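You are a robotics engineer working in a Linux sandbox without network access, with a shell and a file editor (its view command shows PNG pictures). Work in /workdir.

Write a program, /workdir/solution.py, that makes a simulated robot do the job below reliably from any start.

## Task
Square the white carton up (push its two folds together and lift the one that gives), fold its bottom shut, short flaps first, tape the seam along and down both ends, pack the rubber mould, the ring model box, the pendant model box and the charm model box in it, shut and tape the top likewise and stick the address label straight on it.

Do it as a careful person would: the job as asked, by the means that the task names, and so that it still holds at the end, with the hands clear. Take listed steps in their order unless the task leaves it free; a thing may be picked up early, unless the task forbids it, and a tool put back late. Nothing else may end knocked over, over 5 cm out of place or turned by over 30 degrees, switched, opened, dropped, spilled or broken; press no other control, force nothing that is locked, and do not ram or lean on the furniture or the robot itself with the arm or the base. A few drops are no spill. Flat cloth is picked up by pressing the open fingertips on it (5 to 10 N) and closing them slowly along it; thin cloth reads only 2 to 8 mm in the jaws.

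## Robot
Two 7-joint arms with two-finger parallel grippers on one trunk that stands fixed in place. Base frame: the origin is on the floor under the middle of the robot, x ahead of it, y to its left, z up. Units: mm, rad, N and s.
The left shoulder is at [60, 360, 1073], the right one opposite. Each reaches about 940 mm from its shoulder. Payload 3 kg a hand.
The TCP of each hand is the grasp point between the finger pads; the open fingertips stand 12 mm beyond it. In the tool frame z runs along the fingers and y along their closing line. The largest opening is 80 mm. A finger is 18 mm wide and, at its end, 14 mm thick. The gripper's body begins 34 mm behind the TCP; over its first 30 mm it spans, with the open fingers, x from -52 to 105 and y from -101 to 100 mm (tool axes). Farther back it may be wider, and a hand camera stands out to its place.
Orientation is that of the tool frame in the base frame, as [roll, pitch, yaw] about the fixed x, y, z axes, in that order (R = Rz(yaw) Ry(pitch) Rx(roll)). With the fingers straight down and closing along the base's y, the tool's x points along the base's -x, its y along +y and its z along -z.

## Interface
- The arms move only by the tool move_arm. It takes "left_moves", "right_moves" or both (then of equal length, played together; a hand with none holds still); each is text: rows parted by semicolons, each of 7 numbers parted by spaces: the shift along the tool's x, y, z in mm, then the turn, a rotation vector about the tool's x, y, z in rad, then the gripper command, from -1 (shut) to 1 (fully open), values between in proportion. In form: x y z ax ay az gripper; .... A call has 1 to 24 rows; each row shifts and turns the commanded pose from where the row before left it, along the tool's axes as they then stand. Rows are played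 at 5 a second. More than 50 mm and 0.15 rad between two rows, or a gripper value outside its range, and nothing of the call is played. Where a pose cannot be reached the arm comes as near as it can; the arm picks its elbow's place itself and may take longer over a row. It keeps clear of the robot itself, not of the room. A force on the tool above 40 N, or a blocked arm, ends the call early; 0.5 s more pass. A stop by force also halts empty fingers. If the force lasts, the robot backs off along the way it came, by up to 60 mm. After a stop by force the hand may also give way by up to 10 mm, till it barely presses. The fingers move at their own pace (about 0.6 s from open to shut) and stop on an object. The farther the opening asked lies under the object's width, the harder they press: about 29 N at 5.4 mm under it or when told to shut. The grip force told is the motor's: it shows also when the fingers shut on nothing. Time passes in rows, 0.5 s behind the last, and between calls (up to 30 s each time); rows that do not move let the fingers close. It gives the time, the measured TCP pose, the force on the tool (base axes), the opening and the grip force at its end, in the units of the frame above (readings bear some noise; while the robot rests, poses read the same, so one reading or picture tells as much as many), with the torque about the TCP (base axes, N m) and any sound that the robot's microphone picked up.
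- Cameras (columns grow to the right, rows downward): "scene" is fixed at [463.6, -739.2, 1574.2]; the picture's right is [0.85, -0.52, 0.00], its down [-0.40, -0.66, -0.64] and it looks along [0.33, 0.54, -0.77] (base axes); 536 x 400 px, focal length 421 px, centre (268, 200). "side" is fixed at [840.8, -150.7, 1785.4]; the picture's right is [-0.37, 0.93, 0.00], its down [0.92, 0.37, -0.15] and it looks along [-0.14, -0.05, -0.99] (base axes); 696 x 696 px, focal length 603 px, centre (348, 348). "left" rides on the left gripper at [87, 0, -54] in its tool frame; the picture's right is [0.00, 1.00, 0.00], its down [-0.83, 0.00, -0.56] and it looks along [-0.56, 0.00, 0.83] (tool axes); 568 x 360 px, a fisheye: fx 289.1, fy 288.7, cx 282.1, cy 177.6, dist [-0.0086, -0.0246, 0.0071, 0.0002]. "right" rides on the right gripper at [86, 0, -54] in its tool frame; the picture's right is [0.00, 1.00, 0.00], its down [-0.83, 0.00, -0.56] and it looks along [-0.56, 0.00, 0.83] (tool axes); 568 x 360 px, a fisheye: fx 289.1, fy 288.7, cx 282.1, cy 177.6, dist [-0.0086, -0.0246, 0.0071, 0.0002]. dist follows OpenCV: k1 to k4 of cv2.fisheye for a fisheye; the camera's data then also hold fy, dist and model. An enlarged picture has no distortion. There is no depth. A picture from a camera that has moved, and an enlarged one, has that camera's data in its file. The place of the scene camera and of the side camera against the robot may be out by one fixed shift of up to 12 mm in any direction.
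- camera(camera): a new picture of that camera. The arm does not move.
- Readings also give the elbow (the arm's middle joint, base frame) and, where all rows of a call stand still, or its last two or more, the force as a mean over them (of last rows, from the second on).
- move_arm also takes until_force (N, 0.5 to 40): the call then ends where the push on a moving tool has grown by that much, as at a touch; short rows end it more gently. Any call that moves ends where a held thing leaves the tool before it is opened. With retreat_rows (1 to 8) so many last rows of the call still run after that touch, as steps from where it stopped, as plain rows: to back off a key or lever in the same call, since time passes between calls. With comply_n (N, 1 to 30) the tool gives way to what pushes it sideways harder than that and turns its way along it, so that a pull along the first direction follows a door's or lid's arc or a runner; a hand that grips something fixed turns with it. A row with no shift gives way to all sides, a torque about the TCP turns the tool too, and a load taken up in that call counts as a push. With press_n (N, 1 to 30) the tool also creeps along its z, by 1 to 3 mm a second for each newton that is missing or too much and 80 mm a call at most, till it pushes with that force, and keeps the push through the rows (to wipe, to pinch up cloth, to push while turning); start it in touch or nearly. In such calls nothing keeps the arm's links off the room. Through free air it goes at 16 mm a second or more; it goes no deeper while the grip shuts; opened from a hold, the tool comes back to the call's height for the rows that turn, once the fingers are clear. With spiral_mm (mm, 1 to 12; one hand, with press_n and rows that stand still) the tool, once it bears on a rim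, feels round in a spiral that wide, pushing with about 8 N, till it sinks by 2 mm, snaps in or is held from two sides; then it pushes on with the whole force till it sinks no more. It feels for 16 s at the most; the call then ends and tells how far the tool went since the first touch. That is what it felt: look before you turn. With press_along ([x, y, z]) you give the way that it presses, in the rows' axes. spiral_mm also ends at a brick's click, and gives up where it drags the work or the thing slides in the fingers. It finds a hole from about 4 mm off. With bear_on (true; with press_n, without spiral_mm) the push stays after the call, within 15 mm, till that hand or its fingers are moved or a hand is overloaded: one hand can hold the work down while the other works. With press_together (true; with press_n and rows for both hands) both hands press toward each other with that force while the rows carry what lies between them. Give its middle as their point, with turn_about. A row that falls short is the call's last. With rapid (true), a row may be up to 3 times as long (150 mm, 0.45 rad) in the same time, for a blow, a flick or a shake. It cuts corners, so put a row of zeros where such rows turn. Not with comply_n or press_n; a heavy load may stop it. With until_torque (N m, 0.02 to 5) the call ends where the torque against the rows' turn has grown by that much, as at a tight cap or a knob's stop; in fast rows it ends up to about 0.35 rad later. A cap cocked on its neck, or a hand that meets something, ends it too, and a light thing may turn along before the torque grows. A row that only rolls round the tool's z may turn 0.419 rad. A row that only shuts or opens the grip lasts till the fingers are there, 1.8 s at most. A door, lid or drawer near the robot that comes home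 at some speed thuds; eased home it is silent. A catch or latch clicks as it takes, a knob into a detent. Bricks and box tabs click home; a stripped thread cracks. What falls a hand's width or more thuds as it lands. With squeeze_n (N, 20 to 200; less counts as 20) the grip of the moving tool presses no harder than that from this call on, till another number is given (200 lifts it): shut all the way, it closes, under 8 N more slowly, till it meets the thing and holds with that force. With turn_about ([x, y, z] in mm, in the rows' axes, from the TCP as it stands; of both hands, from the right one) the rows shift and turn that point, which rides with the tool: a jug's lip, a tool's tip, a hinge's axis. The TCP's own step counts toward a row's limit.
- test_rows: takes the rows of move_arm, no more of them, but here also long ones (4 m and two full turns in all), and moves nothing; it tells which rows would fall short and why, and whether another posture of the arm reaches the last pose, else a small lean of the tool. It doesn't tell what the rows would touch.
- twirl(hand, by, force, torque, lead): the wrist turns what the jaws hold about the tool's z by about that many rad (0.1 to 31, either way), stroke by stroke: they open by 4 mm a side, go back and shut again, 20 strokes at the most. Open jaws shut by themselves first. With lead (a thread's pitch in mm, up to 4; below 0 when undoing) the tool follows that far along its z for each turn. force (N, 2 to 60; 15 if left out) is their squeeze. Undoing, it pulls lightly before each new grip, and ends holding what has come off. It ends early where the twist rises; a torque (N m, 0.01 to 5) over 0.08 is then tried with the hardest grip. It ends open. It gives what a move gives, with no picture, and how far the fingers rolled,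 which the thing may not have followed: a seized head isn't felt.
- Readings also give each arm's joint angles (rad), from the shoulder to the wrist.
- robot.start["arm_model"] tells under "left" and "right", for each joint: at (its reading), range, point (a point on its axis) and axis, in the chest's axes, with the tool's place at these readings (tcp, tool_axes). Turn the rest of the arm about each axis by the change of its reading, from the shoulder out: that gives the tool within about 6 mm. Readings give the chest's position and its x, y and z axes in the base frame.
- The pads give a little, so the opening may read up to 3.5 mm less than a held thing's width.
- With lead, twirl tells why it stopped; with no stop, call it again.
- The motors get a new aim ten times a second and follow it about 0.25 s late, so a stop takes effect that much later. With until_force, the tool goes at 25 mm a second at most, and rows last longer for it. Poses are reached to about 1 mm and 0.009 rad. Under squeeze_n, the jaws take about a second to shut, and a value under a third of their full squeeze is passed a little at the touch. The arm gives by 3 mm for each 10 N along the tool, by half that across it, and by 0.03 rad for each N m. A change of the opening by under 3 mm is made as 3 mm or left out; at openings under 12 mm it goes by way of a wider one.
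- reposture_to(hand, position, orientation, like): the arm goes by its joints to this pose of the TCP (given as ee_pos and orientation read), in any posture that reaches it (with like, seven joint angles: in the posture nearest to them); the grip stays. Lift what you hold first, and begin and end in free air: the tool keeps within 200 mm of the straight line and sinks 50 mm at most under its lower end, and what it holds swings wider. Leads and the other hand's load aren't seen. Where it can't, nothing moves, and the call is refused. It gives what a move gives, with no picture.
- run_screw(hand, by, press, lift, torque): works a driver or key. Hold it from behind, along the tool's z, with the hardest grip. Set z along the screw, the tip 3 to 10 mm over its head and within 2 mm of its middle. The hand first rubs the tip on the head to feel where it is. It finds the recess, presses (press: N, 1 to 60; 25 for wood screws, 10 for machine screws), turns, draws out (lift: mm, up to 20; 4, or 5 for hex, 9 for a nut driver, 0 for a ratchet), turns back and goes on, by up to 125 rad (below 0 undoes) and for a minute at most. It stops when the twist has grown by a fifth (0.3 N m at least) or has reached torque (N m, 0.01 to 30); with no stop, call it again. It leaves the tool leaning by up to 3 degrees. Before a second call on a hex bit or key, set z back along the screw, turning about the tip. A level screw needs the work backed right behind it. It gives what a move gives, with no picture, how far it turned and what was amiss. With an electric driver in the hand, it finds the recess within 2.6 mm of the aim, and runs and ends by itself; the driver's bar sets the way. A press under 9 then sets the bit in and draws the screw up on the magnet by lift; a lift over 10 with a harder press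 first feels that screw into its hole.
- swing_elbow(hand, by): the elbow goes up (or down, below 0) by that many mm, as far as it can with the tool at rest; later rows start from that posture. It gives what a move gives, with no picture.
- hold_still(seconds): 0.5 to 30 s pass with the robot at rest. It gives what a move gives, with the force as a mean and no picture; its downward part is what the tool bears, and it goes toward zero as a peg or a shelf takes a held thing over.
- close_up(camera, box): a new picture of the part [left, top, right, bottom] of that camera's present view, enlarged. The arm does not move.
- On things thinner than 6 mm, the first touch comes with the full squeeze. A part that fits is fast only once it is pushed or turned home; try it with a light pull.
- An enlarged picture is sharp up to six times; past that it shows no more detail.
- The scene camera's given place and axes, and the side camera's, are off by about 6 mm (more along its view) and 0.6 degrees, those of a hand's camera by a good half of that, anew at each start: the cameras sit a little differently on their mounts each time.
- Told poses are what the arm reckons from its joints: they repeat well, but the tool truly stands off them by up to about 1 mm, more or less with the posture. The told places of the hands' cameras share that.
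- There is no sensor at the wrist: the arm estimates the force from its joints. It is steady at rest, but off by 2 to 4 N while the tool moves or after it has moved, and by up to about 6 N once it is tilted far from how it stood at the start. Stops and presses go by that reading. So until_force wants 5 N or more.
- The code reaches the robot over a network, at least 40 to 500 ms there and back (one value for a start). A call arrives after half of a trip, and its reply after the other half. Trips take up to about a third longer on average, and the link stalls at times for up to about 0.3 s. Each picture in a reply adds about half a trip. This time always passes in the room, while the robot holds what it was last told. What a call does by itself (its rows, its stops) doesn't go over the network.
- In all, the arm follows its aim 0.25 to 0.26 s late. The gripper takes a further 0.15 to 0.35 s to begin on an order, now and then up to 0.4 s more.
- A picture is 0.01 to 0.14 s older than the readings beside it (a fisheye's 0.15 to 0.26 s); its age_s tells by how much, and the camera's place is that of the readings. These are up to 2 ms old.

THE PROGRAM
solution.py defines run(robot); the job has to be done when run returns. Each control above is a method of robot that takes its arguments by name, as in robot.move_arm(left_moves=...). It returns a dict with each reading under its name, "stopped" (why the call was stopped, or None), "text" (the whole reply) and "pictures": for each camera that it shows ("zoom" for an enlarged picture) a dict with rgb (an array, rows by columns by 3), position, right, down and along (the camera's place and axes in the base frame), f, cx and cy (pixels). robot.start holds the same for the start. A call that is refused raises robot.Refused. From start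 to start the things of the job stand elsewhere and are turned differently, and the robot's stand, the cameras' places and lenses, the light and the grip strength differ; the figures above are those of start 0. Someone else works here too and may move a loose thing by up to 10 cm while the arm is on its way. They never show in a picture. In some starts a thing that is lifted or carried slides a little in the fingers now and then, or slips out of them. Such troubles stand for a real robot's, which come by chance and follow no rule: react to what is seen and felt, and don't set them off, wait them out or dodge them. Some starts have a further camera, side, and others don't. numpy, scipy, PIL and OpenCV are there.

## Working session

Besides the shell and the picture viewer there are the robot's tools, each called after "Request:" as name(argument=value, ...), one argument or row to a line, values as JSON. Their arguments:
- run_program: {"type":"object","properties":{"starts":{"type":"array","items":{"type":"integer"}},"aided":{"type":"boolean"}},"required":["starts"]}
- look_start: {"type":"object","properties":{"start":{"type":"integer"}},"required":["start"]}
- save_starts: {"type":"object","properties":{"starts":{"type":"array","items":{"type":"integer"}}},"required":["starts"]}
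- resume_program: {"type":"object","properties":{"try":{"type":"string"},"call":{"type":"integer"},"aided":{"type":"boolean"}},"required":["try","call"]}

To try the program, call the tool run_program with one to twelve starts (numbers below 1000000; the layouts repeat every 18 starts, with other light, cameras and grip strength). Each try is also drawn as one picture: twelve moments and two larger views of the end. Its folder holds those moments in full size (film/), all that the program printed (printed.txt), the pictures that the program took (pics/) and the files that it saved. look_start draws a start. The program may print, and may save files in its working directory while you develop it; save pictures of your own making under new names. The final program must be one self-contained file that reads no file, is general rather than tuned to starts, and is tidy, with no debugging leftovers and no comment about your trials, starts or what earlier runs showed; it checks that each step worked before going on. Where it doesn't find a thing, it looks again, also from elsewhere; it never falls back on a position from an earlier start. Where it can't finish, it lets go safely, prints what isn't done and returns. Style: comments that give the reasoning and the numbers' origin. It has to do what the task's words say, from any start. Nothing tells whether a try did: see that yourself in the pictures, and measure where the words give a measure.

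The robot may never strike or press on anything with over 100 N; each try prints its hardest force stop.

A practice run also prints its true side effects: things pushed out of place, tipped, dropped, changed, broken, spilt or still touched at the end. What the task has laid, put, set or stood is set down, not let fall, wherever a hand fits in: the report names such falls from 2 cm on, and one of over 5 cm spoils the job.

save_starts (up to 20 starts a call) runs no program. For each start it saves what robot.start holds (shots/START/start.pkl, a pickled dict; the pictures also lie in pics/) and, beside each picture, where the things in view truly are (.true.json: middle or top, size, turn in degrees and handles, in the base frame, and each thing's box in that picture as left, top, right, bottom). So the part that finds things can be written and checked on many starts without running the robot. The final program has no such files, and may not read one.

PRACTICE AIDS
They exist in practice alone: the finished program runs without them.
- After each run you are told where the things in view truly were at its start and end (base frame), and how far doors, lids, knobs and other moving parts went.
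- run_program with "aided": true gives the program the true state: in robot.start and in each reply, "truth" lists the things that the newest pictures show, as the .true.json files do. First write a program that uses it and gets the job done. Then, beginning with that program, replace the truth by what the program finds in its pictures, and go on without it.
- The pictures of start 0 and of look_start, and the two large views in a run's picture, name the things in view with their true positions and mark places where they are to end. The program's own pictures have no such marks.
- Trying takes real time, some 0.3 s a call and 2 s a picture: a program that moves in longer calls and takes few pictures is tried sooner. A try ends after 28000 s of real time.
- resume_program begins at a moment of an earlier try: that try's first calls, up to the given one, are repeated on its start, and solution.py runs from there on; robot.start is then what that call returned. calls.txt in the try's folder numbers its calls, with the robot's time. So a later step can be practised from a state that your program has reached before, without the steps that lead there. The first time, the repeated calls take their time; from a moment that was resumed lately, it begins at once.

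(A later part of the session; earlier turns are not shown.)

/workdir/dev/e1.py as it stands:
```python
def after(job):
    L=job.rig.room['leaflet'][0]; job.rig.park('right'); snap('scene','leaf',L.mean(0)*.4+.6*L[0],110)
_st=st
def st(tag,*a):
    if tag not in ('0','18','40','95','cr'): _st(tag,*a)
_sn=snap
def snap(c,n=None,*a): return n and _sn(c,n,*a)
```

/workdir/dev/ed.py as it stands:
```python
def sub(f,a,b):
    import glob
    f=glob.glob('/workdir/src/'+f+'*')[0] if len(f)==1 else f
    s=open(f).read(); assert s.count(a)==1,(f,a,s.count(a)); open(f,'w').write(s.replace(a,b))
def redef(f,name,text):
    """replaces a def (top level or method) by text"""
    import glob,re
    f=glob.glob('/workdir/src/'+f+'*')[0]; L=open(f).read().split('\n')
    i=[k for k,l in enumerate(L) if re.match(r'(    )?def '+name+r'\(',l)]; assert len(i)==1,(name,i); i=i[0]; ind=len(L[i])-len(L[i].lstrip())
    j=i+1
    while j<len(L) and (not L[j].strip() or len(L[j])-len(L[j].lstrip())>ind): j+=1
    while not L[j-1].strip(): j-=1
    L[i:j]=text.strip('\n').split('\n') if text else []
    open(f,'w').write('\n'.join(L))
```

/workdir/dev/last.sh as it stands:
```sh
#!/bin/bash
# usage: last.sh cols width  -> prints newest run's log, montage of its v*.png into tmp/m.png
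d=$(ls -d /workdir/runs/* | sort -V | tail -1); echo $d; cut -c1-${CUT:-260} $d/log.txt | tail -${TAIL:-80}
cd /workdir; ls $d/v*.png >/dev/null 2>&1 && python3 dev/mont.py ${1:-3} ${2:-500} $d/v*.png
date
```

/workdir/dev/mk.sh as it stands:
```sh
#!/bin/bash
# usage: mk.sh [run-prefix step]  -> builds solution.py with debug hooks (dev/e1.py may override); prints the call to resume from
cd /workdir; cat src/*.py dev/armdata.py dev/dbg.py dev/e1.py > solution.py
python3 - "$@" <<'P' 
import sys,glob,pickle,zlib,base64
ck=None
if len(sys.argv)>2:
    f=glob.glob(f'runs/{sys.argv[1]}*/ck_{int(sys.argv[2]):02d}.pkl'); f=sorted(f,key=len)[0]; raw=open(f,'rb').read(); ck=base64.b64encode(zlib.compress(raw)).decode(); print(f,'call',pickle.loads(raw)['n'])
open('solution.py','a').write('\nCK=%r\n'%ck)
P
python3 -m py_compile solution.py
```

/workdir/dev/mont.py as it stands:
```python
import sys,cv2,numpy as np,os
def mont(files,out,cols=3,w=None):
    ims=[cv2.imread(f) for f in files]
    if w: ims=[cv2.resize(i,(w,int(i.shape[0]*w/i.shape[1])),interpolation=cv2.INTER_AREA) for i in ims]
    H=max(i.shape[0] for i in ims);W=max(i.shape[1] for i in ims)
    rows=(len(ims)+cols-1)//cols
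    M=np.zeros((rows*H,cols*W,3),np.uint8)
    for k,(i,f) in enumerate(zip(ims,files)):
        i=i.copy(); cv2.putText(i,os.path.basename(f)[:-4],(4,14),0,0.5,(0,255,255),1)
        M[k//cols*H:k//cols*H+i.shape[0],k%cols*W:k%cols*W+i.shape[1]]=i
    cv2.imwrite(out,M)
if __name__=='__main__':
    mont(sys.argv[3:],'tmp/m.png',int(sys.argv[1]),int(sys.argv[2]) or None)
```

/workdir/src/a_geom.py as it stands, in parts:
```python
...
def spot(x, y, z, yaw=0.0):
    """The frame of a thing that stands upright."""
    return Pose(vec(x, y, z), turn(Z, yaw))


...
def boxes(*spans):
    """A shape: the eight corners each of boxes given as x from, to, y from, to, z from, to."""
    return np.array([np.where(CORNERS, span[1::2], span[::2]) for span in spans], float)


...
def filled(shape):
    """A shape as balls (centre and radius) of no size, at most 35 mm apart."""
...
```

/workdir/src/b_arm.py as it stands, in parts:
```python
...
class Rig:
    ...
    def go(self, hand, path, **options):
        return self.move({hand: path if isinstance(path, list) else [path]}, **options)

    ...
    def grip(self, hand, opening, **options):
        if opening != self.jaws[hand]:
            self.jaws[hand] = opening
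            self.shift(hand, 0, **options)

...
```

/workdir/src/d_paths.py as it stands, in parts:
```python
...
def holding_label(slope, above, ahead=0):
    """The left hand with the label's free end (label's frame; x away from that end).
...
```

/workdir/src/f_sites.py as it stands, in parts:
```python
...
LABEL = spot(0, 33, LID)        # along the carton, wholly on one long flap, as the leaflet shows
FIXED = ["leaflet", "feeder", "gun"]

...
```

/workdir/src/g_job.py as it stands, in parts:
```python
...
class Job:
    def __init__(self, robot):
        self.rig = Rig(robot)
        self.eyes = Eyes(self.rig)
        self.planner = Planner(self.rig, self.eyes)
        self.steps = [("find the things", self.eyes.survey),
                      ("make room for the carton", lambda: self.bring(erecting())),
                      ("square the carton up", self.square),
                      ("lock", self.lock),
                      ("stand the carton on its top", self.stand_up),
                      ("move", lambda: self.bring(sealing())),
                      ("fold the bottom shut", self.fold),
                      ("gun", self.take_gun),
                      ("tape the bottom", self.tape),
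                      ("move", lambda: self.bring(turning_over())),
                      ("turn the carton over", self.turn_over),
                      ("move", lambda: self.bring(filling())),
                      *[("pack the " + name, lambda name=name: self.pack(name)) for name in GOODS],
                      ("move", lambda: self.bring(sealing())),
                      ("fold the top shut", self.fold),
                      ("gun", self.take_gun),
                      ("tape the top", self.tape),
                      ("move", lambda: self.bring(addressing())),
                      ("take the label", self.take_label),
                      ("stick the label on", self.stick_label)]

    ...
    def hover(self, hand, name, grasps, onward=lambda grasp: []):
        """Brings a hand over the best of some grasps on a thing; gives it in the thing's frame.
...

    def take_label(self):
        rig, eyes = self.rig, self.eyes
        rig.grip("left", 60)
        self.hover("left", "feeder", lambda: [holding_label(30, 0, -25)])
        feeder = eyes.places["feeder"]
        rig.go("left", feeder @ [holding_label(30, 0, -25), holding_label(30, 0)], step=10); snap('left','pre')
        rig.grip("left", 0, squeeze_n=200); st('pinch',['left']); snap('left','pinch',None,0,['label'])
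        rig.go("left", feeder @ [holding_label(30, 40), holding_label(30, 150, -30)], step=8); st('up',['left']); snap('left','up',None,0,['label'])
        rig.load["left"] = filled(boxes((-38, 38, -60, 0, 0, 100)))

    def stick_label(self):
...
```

```bash
cd /workdir && cat src/c_sight.py
```

```text
# ---------------------------------------------------------------- sight

CELL = 1.25     # mm a cell of the plan, about a pixel of a hand camera at working distance
PLAN = np.dstack(np.mgrid[200:1200:CELL, -950:650:CELL])    # all that the hands can reach

# Colours as log(red / green) and log(blue / green), less the same of the bench top,
# which takes out each camera's exposure and colour cast.
HUES = {"bench": (0, 0), "grey": (-0.26, 0.32), "green": (-0.75, -0.11), "red": (0.6, 0.23),
        "blue": (-0.57, 0.76), "amber": (0.04, -0.5)}


def plan(z, stride=1):
    return np.insert(PLAN[::stride, ::stride], 2, z, axis=2)


def sample(image, pixels):
    return cv2.remap(image, pixels.astype(np.float32), None, cv2.INTER_LINEAR)


class Picture:
    """A hand camera's picture without distortion; seen marks what the robot doesn't hide."""

    def __init__(self, data, hand):
        self.hand = hand
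        self.told = Pose(data["position"], np.column_stack([data[k] for k in ("right", "down", "along")]))
        self.pose, self.f = self.told, data["f"]
        self.rgb, self.centre = data["rgb"], vec(data["cx"], data["cy"])
        self.seen = np.ones(self.rgb.shape[:2], np.float32)
        if data.get("model") == "fisheye":
            self.centre = vec(420, 280)
            lens = np.array([[self.f, 0, data["cx"]], [0, data["fy"], data["cy"]], Z])
            plain = np.array([[self.f, 0, 420], [0, self.f, 280], Z])
            pixels = np.dstack(cv2.fisheye.initUndistortRectifyMap(
                lens, vec(*data["dist"]), np.eye(3), plain, (840, 560), cv2.CV_32FC1))
            self.rgb, self.seen = sample(self.rgb, pixels), sample(self.seen, pixels)

    def project(self, points):
        local = self.pose.inverse() @ points
        return self.centre + self.f * local[..., :2] / np.maximum(local[..., 2:], 5)

    def outline(self, shape):
        image = np.zeros(self.seen.shape, np.float32)
        for corners in self.project(shape):
            cv2.fillConvexPoly(image, cv2.convexHull(np.int32(corners * 16)), 1, shift=4)
        return image

    def hide(self, shape):
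        self.seen = self.seen * (1 - self.outline(shape))

    def sort_colours(self, bench):
        """Shares each pixel out among the colours; grey is white where it outshines the bench."""
        light = np.log((cv2.GaussianBlur(np.float32(self.rgb), (0, 0), 0.6) + 2) / np.float32(bench + 2))
        hue = light[..., ::2] - light[..., 1:2]
        self.shade = cv2.GaussianBlur(np.dstack([light[..., 1], 1.5 * hue]), (0, 0), 0.7)
        shares = softmax([-30 * ((hue - np.float32(h)) ** 2).sum(-1) for h in HUES.values()], axis=0)
        self.colours = dict(zip(HUES, shares))
        # A blurred border passes through other hues on its way to the bench's.
        for name in ("green", "red", "blue", "amber"):
            self.colours[name] = np.minimum(cv2.dilate(self.colours[name], np.ones((5, 5))), 1 - shares[0])
        self.colours["white"] = self.colours["grey"] * expit(15 * light[..., 1])
        self.colours["dark"] = self.colours["grey"] - self.colours["white"]

    def edges(self, shape, colour, reach):
        """How much the picture shows of an edge at each mm across the visible edges of a shape.

        With a colour, only the outline counts, and only where that colour ends. Gives which
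        points of the rim were used, their normals (in mm a pixel) and the strengths.
        """
        points, ways, owners = rim(shape)
        pixels = self.project(points)[:, None]
        normal = unit(self.project(points + ways)[:, None] - pixels)[..., ::-1] * (1, -1)
        used = sample(cv2.erode(self.seen, np.ones((9, 9))), pixels)[:, 0] > 0.99
        if colour:
            inside = self.outline(shape)
            sense = sample(inside, pixels - 2.5 * normal) - sample(inside, pixels + 2.5 * normal)
            used &= np.abs(sense[:, 0]) > 0.9
            normal = normal * np.sign(sense)[..., None]
        used &= ~screened(points, owners, self.pose.p, shape)
        pixels, normal = pixels[used], normal[used]
        scale = norm(points[used] - self.pose.p)[:, None, None] / self.f
        line = pixels + np.arange(-reach, reach + 1)[:, None] * normal / scale
        strength = np.zeros(line.shape[:2])
        if used.any():
            image = self.colours[colour] if colour else self.shade
            drop = sample(image, line - 1.3 * normal) - sample(image, line + 1.3 * normal)
            strength = np.maximum(drop, 0) if colour else 1 - np.exp(-(norm(drop) / 0.12) ** 2)
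            strength *= sample(cv2.erode(self.seen, np.ones((7, 7))), line)
        return used, (normal * scale)[:, 0], strength


def rim(shape):
    """Points every 5 mm along a shape's edges, the directions of the edges there, and their boxes."""
    start, end = shape[:, EDGES].reshape(-1, 2, 3).transpose(1, 0, 2)
    count = norm(end - start).round() // 5
    edge, step = np.nonzero(np.arange(count.max()) < count[:, None])
    way = (end - start)[edge]
    return start[edge] + way * ((step + 0.5) / count[edge])[:, None], unit(way), edge // len(EDGES)


def screened(points, owners, eye, shape):
    """Which points of a shape's rim lie behind one of its boxes, or where another joins on."""
    hidden = np.zeros(len(points), bool)
    for k, corners in enumerate(shape):
        sides = corners[[4, 2, 1]] - corners[0]
        start, way = np.array([points - corners[0], unit(eye - points)]) @ np.linalg.inv(sides)
        grown = np.where(owners == k, -0.05, 0.3)[:, None] / norm(sides)
        cuts = np.sort(np.array([-grown - start, 1 + grown - start]) / (way + 1e-9), axis=0)
        hidden |= cuts[1].min(1) > np.maximum(cuts[0].max(1), 0)
    return hidden


def climb(changes, slopes, offsets, strength, blurs):
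    """Moves several sets of changes uphill in edge strength; gives the one that ends highest.

    A change shifts each point across its edge by offsets + change @ slopes. The points are
    drawn to the edges near them, as far as the blur reaches; those with none near don't count.
    """
    steps = np.arange(strength.shape[1])
    for blur in blurs:
        soft = gaussian_filter1d(np.dstack([strength, strength * steps]), blur, axis=1, mode="constant")
        floor = 0.2 / (1 + blur)
        for _ in range(6):
            across = offsets + changes @ slopes
            mass, moment = sample(soft, np.dstack([across, np.indices(across.shape)[1]])).transpose(2, 0, 1)
            square = (slopes * (mass / (mass + floor))[:, None]) @ slopes.T + blur ** 2 * np.eye(len(slopes))
            pull = ((moment - mass * offsets) / (mass + floor)) @ slopes.T
            changes = np.linalg.solve(square, pull[..., None])[..., 0]
    return changes[np.argmax(np.log(mass + floor).sum(1) - norm(changes) ** 2 / 2)]


def fit(model, guess, spread, pictures, colour=None):
    """Varies the numbers of model(numbers), a shape, till its edges lie on those in the pictures.

    spread tells how far each number may be off; the first is a length. Gives the numbers and
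    the share of the edges that fit.
    """
    rng, change = np.random.default_rng(0), np.zeros(len(guess))
    for width, tries in ((1, 60), (0.6, 30), (0.2, 6), (0, 1)):
        numbers, reach = guess + change * spread, int(4 * width * spread[0]) + 6
        shape = model(numbers)
        points, ways, _ = rim(shape)
        varied = np.array([rim(model(numbers + 0.01 * step))[0] for step in np.diag(spread)])
        used, normals, strength = zip(*[picture.edges(shape, colour, reach) for picture in pictures])
        slopes = np.hstack([((picture.project(varied[:, u]) - picture.project(points[u])) * n).sum(-1) / 0.01
                            for picture, u, n in zip(pictures, used, normals)])
        strength = np.vstack(strength)
        if len(strength) < 8:
            return guess, 0
        few = slice(None, None, len(strength) * tries // 20000 + 1)
        change = climb(change + width * rng.normal(size=(tries, len(guess))), slopes[:, few],
                       (reach - change @ slopes)[few], strength[few], np.geomspace(1 + width * spread[0] / 2, 1, 4))
    # A shape that is off lengthwise still fits along its sides, so its ends count separately.
    sides = np.abs(np.vstack([ways[u] for u in used]) @ ways[0]) > 0.7
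    fits = strength[:, reach - 2:reach + 3].max(1) > 0.35
    return guess + change * spread, min(fits[part].sum() / (part.sum() + 3) for part in (sides, ~sides))


def best_fit(fits, least):
    """The first of some fits that is plainly right, else the best if it reaches that share."""
    best = None
    plain = least + 0.2
    for found, share in fits:
        if share > least:
            best, least = found, share
        if share > plain:
            break
    return best


def locate(shape, guess, pictures, colour, reach=8, rise=0):
    """Fits the pose of a shape that stands upright, its height within rise."""
    swing = min(np.degrees(reach / norm(shape[..., :2]).max()), 20)
    numbers, share = fit(lambda v: spot(*v) @ shape, vec(*guess.p, guess.yaw),
                         vec(reach, reach, rise, swing), pictures, colour)
    return spot(*numbers), share


def shown(pictures, points, *colours):
    """For a table of points, the share of the pictures seeing them that show such colours."""
    both = 0
    for picture in pictures:
        share = sum(picture.colours[name] for name in colours)
        both += sample(np.dstack([share * picture.seen, picture.seen]), picture.project(points))
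    return both[..., 0] / (both[..., 1] + 0.05)


def search(shape, pictures, colour, z, taken):
    """The poses at which a shape's top best covers a colour, with bench or floor round it.

    White amid the colour counts too, as the boxes bear labels. A thing's sides show in some
    pictures only, which squaring the shares plays down. Nothing is sought within the shape taken.
    """
    half, cells = np.ptp(shape, (0, 1))[:2] / 2, plan(z + shape[..., 2].max(), 2)
    amid = cv2.morphologyEx(shown(pictures, cells, colour), cv2.MORPH_CLOSE, np.ones((17, 17)))
    inner = amid * shown(pictures, cells, *{colour, "white"}) * (distances(cells, taken) > 0)
    outer = shown(pictures, cells, "bench", "dark")
    count = int((norm(half) + 20) / CELL / 2)
    grid = 2 * CELL * np.dstack(np.mgrid[-count:count + 1, -count:count + 1])
    scores = []
    for yaw in range(0, 180, 6):
        beyond = (np.abs(grid @ turn(Z, yaw)[:2, :2]) - half).max(-1)
        top, ring = beyond < 0, np.abs(beyond - 10) < 5
        scores.append(cv2.filter2D(inner, -1, top / top.sum()) * cv2.filter2D(outer, -1, ring / ring.sum()))
    best, yaws = np.max(scores, axis=0), 6 * np.argmax(scores, axis=0)
    for _ in range(4):
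        cell = np.unravel_index(best.argmax(), best.shape)
        yield spot(*cells[cell][:2], z, yaws[cell])
        best[norm(cells - cells[cell]) < 20] = 0


def shared_details(pictures, z):
    """Pairs of pictures that show the same detail, and their lines of sight to it.

    Details are matched in plans at a rough bench height z, where they look alike from all sides.
    """
    sift, rays, looks = cv2.SIFT_create(1500, contrastThreshold=0.015), [], []
    for picture in pictures:
        pixels = picture.project(plan(z))
        seen = cv2.erode(np.uint8(sample(picture.seen, pixels) > 0.99), np.ones((15, 15)))
        keys, look = sift.detectAndCompute(sample(picture.rgb, pixels), seen)
        places = np.array([[*(PLAN[0, 0] + CELL * vec(*key.pt[::-1])), z] for key in keys])
        rays.append(unit(picture.pose.inverse() @ places))
        looks.append(look)
    views, local = [], []
    for i, j in zip(*np.triu_indices(len(pictures), 1)):
        for best, second in cv2.BFMatcher().knnMatch(looks[i], looks[j], 2):
            if best.distance < 0.75 * second.distance:
                views.append((i, j))
                local.append((rays[i][best.queryIdx], rays[j][best.trainIdx]))
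    return np.array(views), np.array(local)


def calibrate(pictures, views, local, rise=None):
    """How the hand cameras sit on their mounts, and the places of the details they share.

    Lines of sight to a detail must meet. That says little about the height of it all;
    rise tells by how much a touch has found it higher.
    """
    def mounts(x):
        # In units of the stated mounting errors, 3 mm and 0.35 degrees.
        return {hand: Pose(3 * v[:3], Rotation.from_rotvec(0.006 * v[3:]).as_matrix())
                for hand, v in zip(HANDS, x.reshape(2, 6))}

    def meet(x):
        cameras = [picture.told @ mounts(x)[picture.hand] for picture in pictures]
        a, b = np.array([camera.p for camera in cameras])[views.T]
        u, v = np.einsum("nkij,nkj->kni", np.array([camera.R for camera in cameras])[views], local)
        normal = np.cross(u, v)
        far = (np.cross(b - a, v) * normal).sum(1) / norm(normal) ** 2
        return ((b - a) * unit(normal)).sum(1), a + far[:, None] * u

    x = np.zeros(12)
    for gate in (15, 4, 1.5):
        close = np.abs(meet(x)[0]) < gate
        views, local = views[close], local[close]
        x = least_squares(lambda x: np.append(meet(x)[0], 0.5 * x), x, loss="soft_l1", f_scale=gate / 3).x
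    if rise is not None:
        level = meet(x)[1][:, 2] + rise
        x = least_squares(lambda x: np.r_[meet(x)[0], 0.5 * x, 30 * np.median(meet(x)[1][:, 2] - level)], x).x
    return mounts(x), meet(x)[1]
```

```bash
cd /workdir && cat > tmp/x.py <<'E'
exec(open('dev/ed.py').read())
redef('g','take_label','''    def take_label(self):
        rig, eyes = self.rig, self.eyes
        rig.grip("left", 60)
        self.hover("left", "feeder", lambda: [OFFERED @ holding_label(30, 0, -25)])
        feeder = eyes.places["feeder"] @ OFFERED
        rig.go("left", feeder @ [holding_label(30, 0, -25), holding_label(30, 0)], step=10); snap('left','pre')
        rig.grip("left", 0, squeeze_n=200); st('pinch',['left']); snap('left','pinch',None,0,['label'])
        rig.go("left", feeder @ [holding_label(30, 40), holding_label(30, 150, -30)], step=8); st('up',['left']); snap('left','up',None,0,['label'])
        rig.load["left"] = filled(boxes((-38, 38, -60, 0, 0, 100)))
''')
sub('f','FIXED = [','OFFERED = spot(0, 0, 75)        # the label on its feeder\nFIXED = [')
E
python3 tmp/x.py && dev/mk.sh 079 21
```

```text
runs/079_start0/ck_21.pkl call 661
```

Request:
resume_program(
  try="079_start0",
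  call=661,
  aided=true,
)

```text
start 0: the program ran to its end; ended at 1148 s after 83 calls; force stops 0; side effects: none; picture: runs/080_start0/film.png
truly, at the start (base frame, mm): white carton middle [691.0, -287.0, 742.0], turned -70.0 degrees; rubber mould middle [670.0, 6.0, 750.0], turned 47.0 degrees; white carton inside top [652.0, -302.0, 818.0], turned -70.0 degrees; ring model box middle [591.0, -114.0, 758.0], turned 56.0 degrees; pendant model box middle [572.0, 30.0, 755.0], turned -119.0 degrees; charm model box middle [727.0, 161.0, 755.0], turned -25.0 degrees; address label middle [805.0, -32.0, 815.0], turned -98.0 degrees; white carton left bottom flap middle [604.0, -287.0, 748.0], turned to 0.0 degrees (shut 90.0, open 0.0); white carton front bottom flap middle [610.0, -317.0, 742.0], turned to 0.0 degrees (shut 90.0, open 0.0); white carton left wall middle [681.0, -259.0, 748.0], turned to 2.0 degrees (shut 90.0, open 0.0); white carton back bottom flap middle [662.0, -458.0, 751.0], turned to 0.0 degrees (shut 90.0, open 0.0); label feeder middle [831.0, -36.0, 777.0], turned -98.0 degrees; white carton left top flap middle [758.0, -230.0, 748.0], turned to 0.0 degrees (shut 90.0, open 0.0); white carton back wall middle [743.0, -428.0, 751.0], turned to 178.0 degrees (shut 90.0, open 0.0); white carton front top flap middle [772.0, -257.0, 742.0], turned to 0.0 degrees (shut 90.0, open 0.0); covering rubber slab middle [725.0, 500.0, 745.0], turned -90.0 degrees
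truly, at the end (base frame, mm): white carton middle [589.0, -233.0, 790.0], turned 151.0 degrees; white carton inside top [626.0, -165.0, 748.0], turned 151.0 degrees; ring model box middle [606.0, -202.0, 762.0], turned -118.0 degrees; pendant model box middle [641.0, -135.0, 779.0], turned 62.0 degrees; charm model box middle [601.0, -206.0, 795.0], turned 152.0 degrees; address label middle [634.0, -133.0, 840.0], turned -119.0 degrees
truly, parts that move: white carton left bottom flap turns from 90 (shut) to 0 (open) degrees: 0 at the start, 0 to 89.8 on the way, 89.7 at the end; white carton front bottom flap turns from 90 (shut) to 0 (open) degrees: 0 at the start, 0 to 90.1 on the way, 90 at the end; white carton left wall turns from 90 (shut) to 0 (open) degrees: 2 at the start, 2 to 89.2 on the way, 89.1 at the end; white carton back bottom flap turns from 90 (shut) to 0 (open) degrees: 0 at the start, 0 to 90.1 on the way, 90 at the end; white carton left top flap turns from 90 (shut) to 0 (open) degrees: 0 at the start, -0.4 to 106.8 on the way, 89.8 at the end; white carton back wall turns from 90 (shut) to 0 (open) degrees: 178 at the start, 90.8 to 178 on the way, 90.9 at the end; white carton front top flap turns from 90 (shut) to 0 (open) degrees: 0 at the start, -1.7 to 90.3 on the way, 90.1 at the end; white carton right top flap turns from 90 (shut) to 0 (open) degrees: -0.4 at the start, -0.4 to 107.2 on the way, 89.8 at the end
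```

```bash
cd /workdir && CUT=200 dev/last.sh 3 450
```

```text
/workdir/runs/080_start0
== 21 take the label #661 t=1040
  see feeder #671 [807.6 -33.3 739.5] -8.1 moved 2.6 0.6 q91/1 
  T v01_pre carton [588, -233, 790] y151.0 t90 Kbf=90 Ktf=90 ftf=90 lbf=90 ltf=90 lw=89.1 rbf=90 rtf=90
pinch t=1059 l p[761.3 -26.8 831.1] F[ 0.2  0.  -0.1] o0.4
  T v02_pinch address [808, -32, 825] y-98.0 t1 label [831, -36, 777] y-98.0 t0 carton [588, -233, 790] y151.0 t90 Kbf=90 Ktf=90 ftf=90 lbf=90 ltf=90 lw=89.1 rbf=90 rtf=90
up t=1064 l p[732.8 -22.4 981.3] F[2.3 0.9 0. ] o0.4
  T v03_up address [768, -26, 950] y-98.0 t43 label [831, -36, 777] y-98.0 t0 carton [588, -233, 790] y151.0 t90 Kbf=90 Ktf=90 ftf=90 lbf=90 ltf=90 lw=89.1 rtf=90
== 22 stick the label on #678 t=1064
  see carton #685 [ 623.6 -164.5  789.2] -29.0 moved 1.0 0.1 q94/1 sk90.2 [90. 90. 90. 90.] TRUE [ 624.5 -165.2  790. ] y151.0 sk[89.1] Kb90 Kt90 fb90 ft90 lt90 rb90 rt90 
  T v04_hov address [641, -138, 963] y-119.0 t43 carton [588, -233, 790] y151.0 t90 Kbf=90 Ktf=90 fbf=90 ftf=90 ltf=90 lw=89.1 rbf=90 rtf=90
goal [ 639.55 -135.67  839.  ] -29.01107998008388
  T v05_lay address [638, -136, 855] y-119.0 t6 carton [588, -233, 790] y151.0 t90 Kbf=90 Ktf=90 ftf=90 lbf=90 ltf=90 lw=89.1 rbf=90 rtf=90
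  T v06_off address [634, -133, 840] y-119.0 t0 carton [589, -233, 790] y151.0 t90 Kbf=90 Ktf=90 fbf=90 ftf=90 lbf=90 ltf=90 lw=89.1 rbf=90 rtf=90
  T v07_res address [634, -133, 840] y-119.0 t0 carton [589, -233, 790] y151.0 t90 Kbf=90 Ktf=90 fbf=90 ftf=90 lbf=90 ltf=90 lw=89.1 rtf=90
  T v08_leaf carton [589, -233, 790] y151.0 t90
DONE #744 t=1148
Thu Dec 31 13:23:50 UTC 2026
```

View /workdir/tmp/m.png

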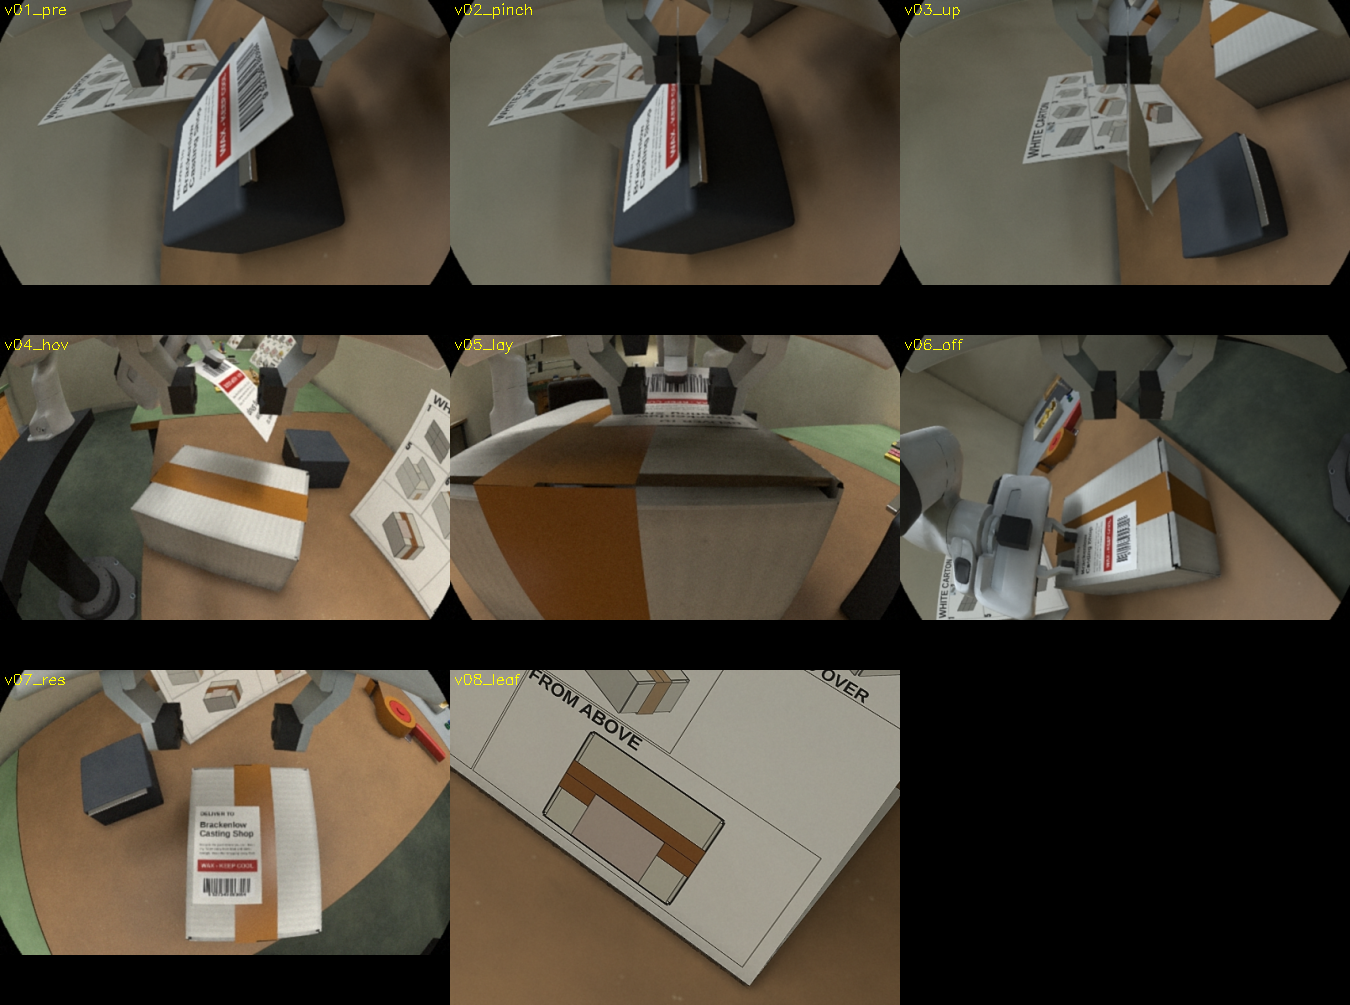

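```bash
cd /workdir && cp -r src bak/src_c9a && cat > dev/e1.py <<'E'
_st=st
def st(tag,*a):
    if tag in ('fail','cradle','picked','down','pinch','up','hold'): _st(tag,*a)
_sn=snap
def snap(c,n=None,*a): return n in ('fail','res') and _sn(c,n,*a)
E
dev/mk.sh
```

```text
(no output)
```

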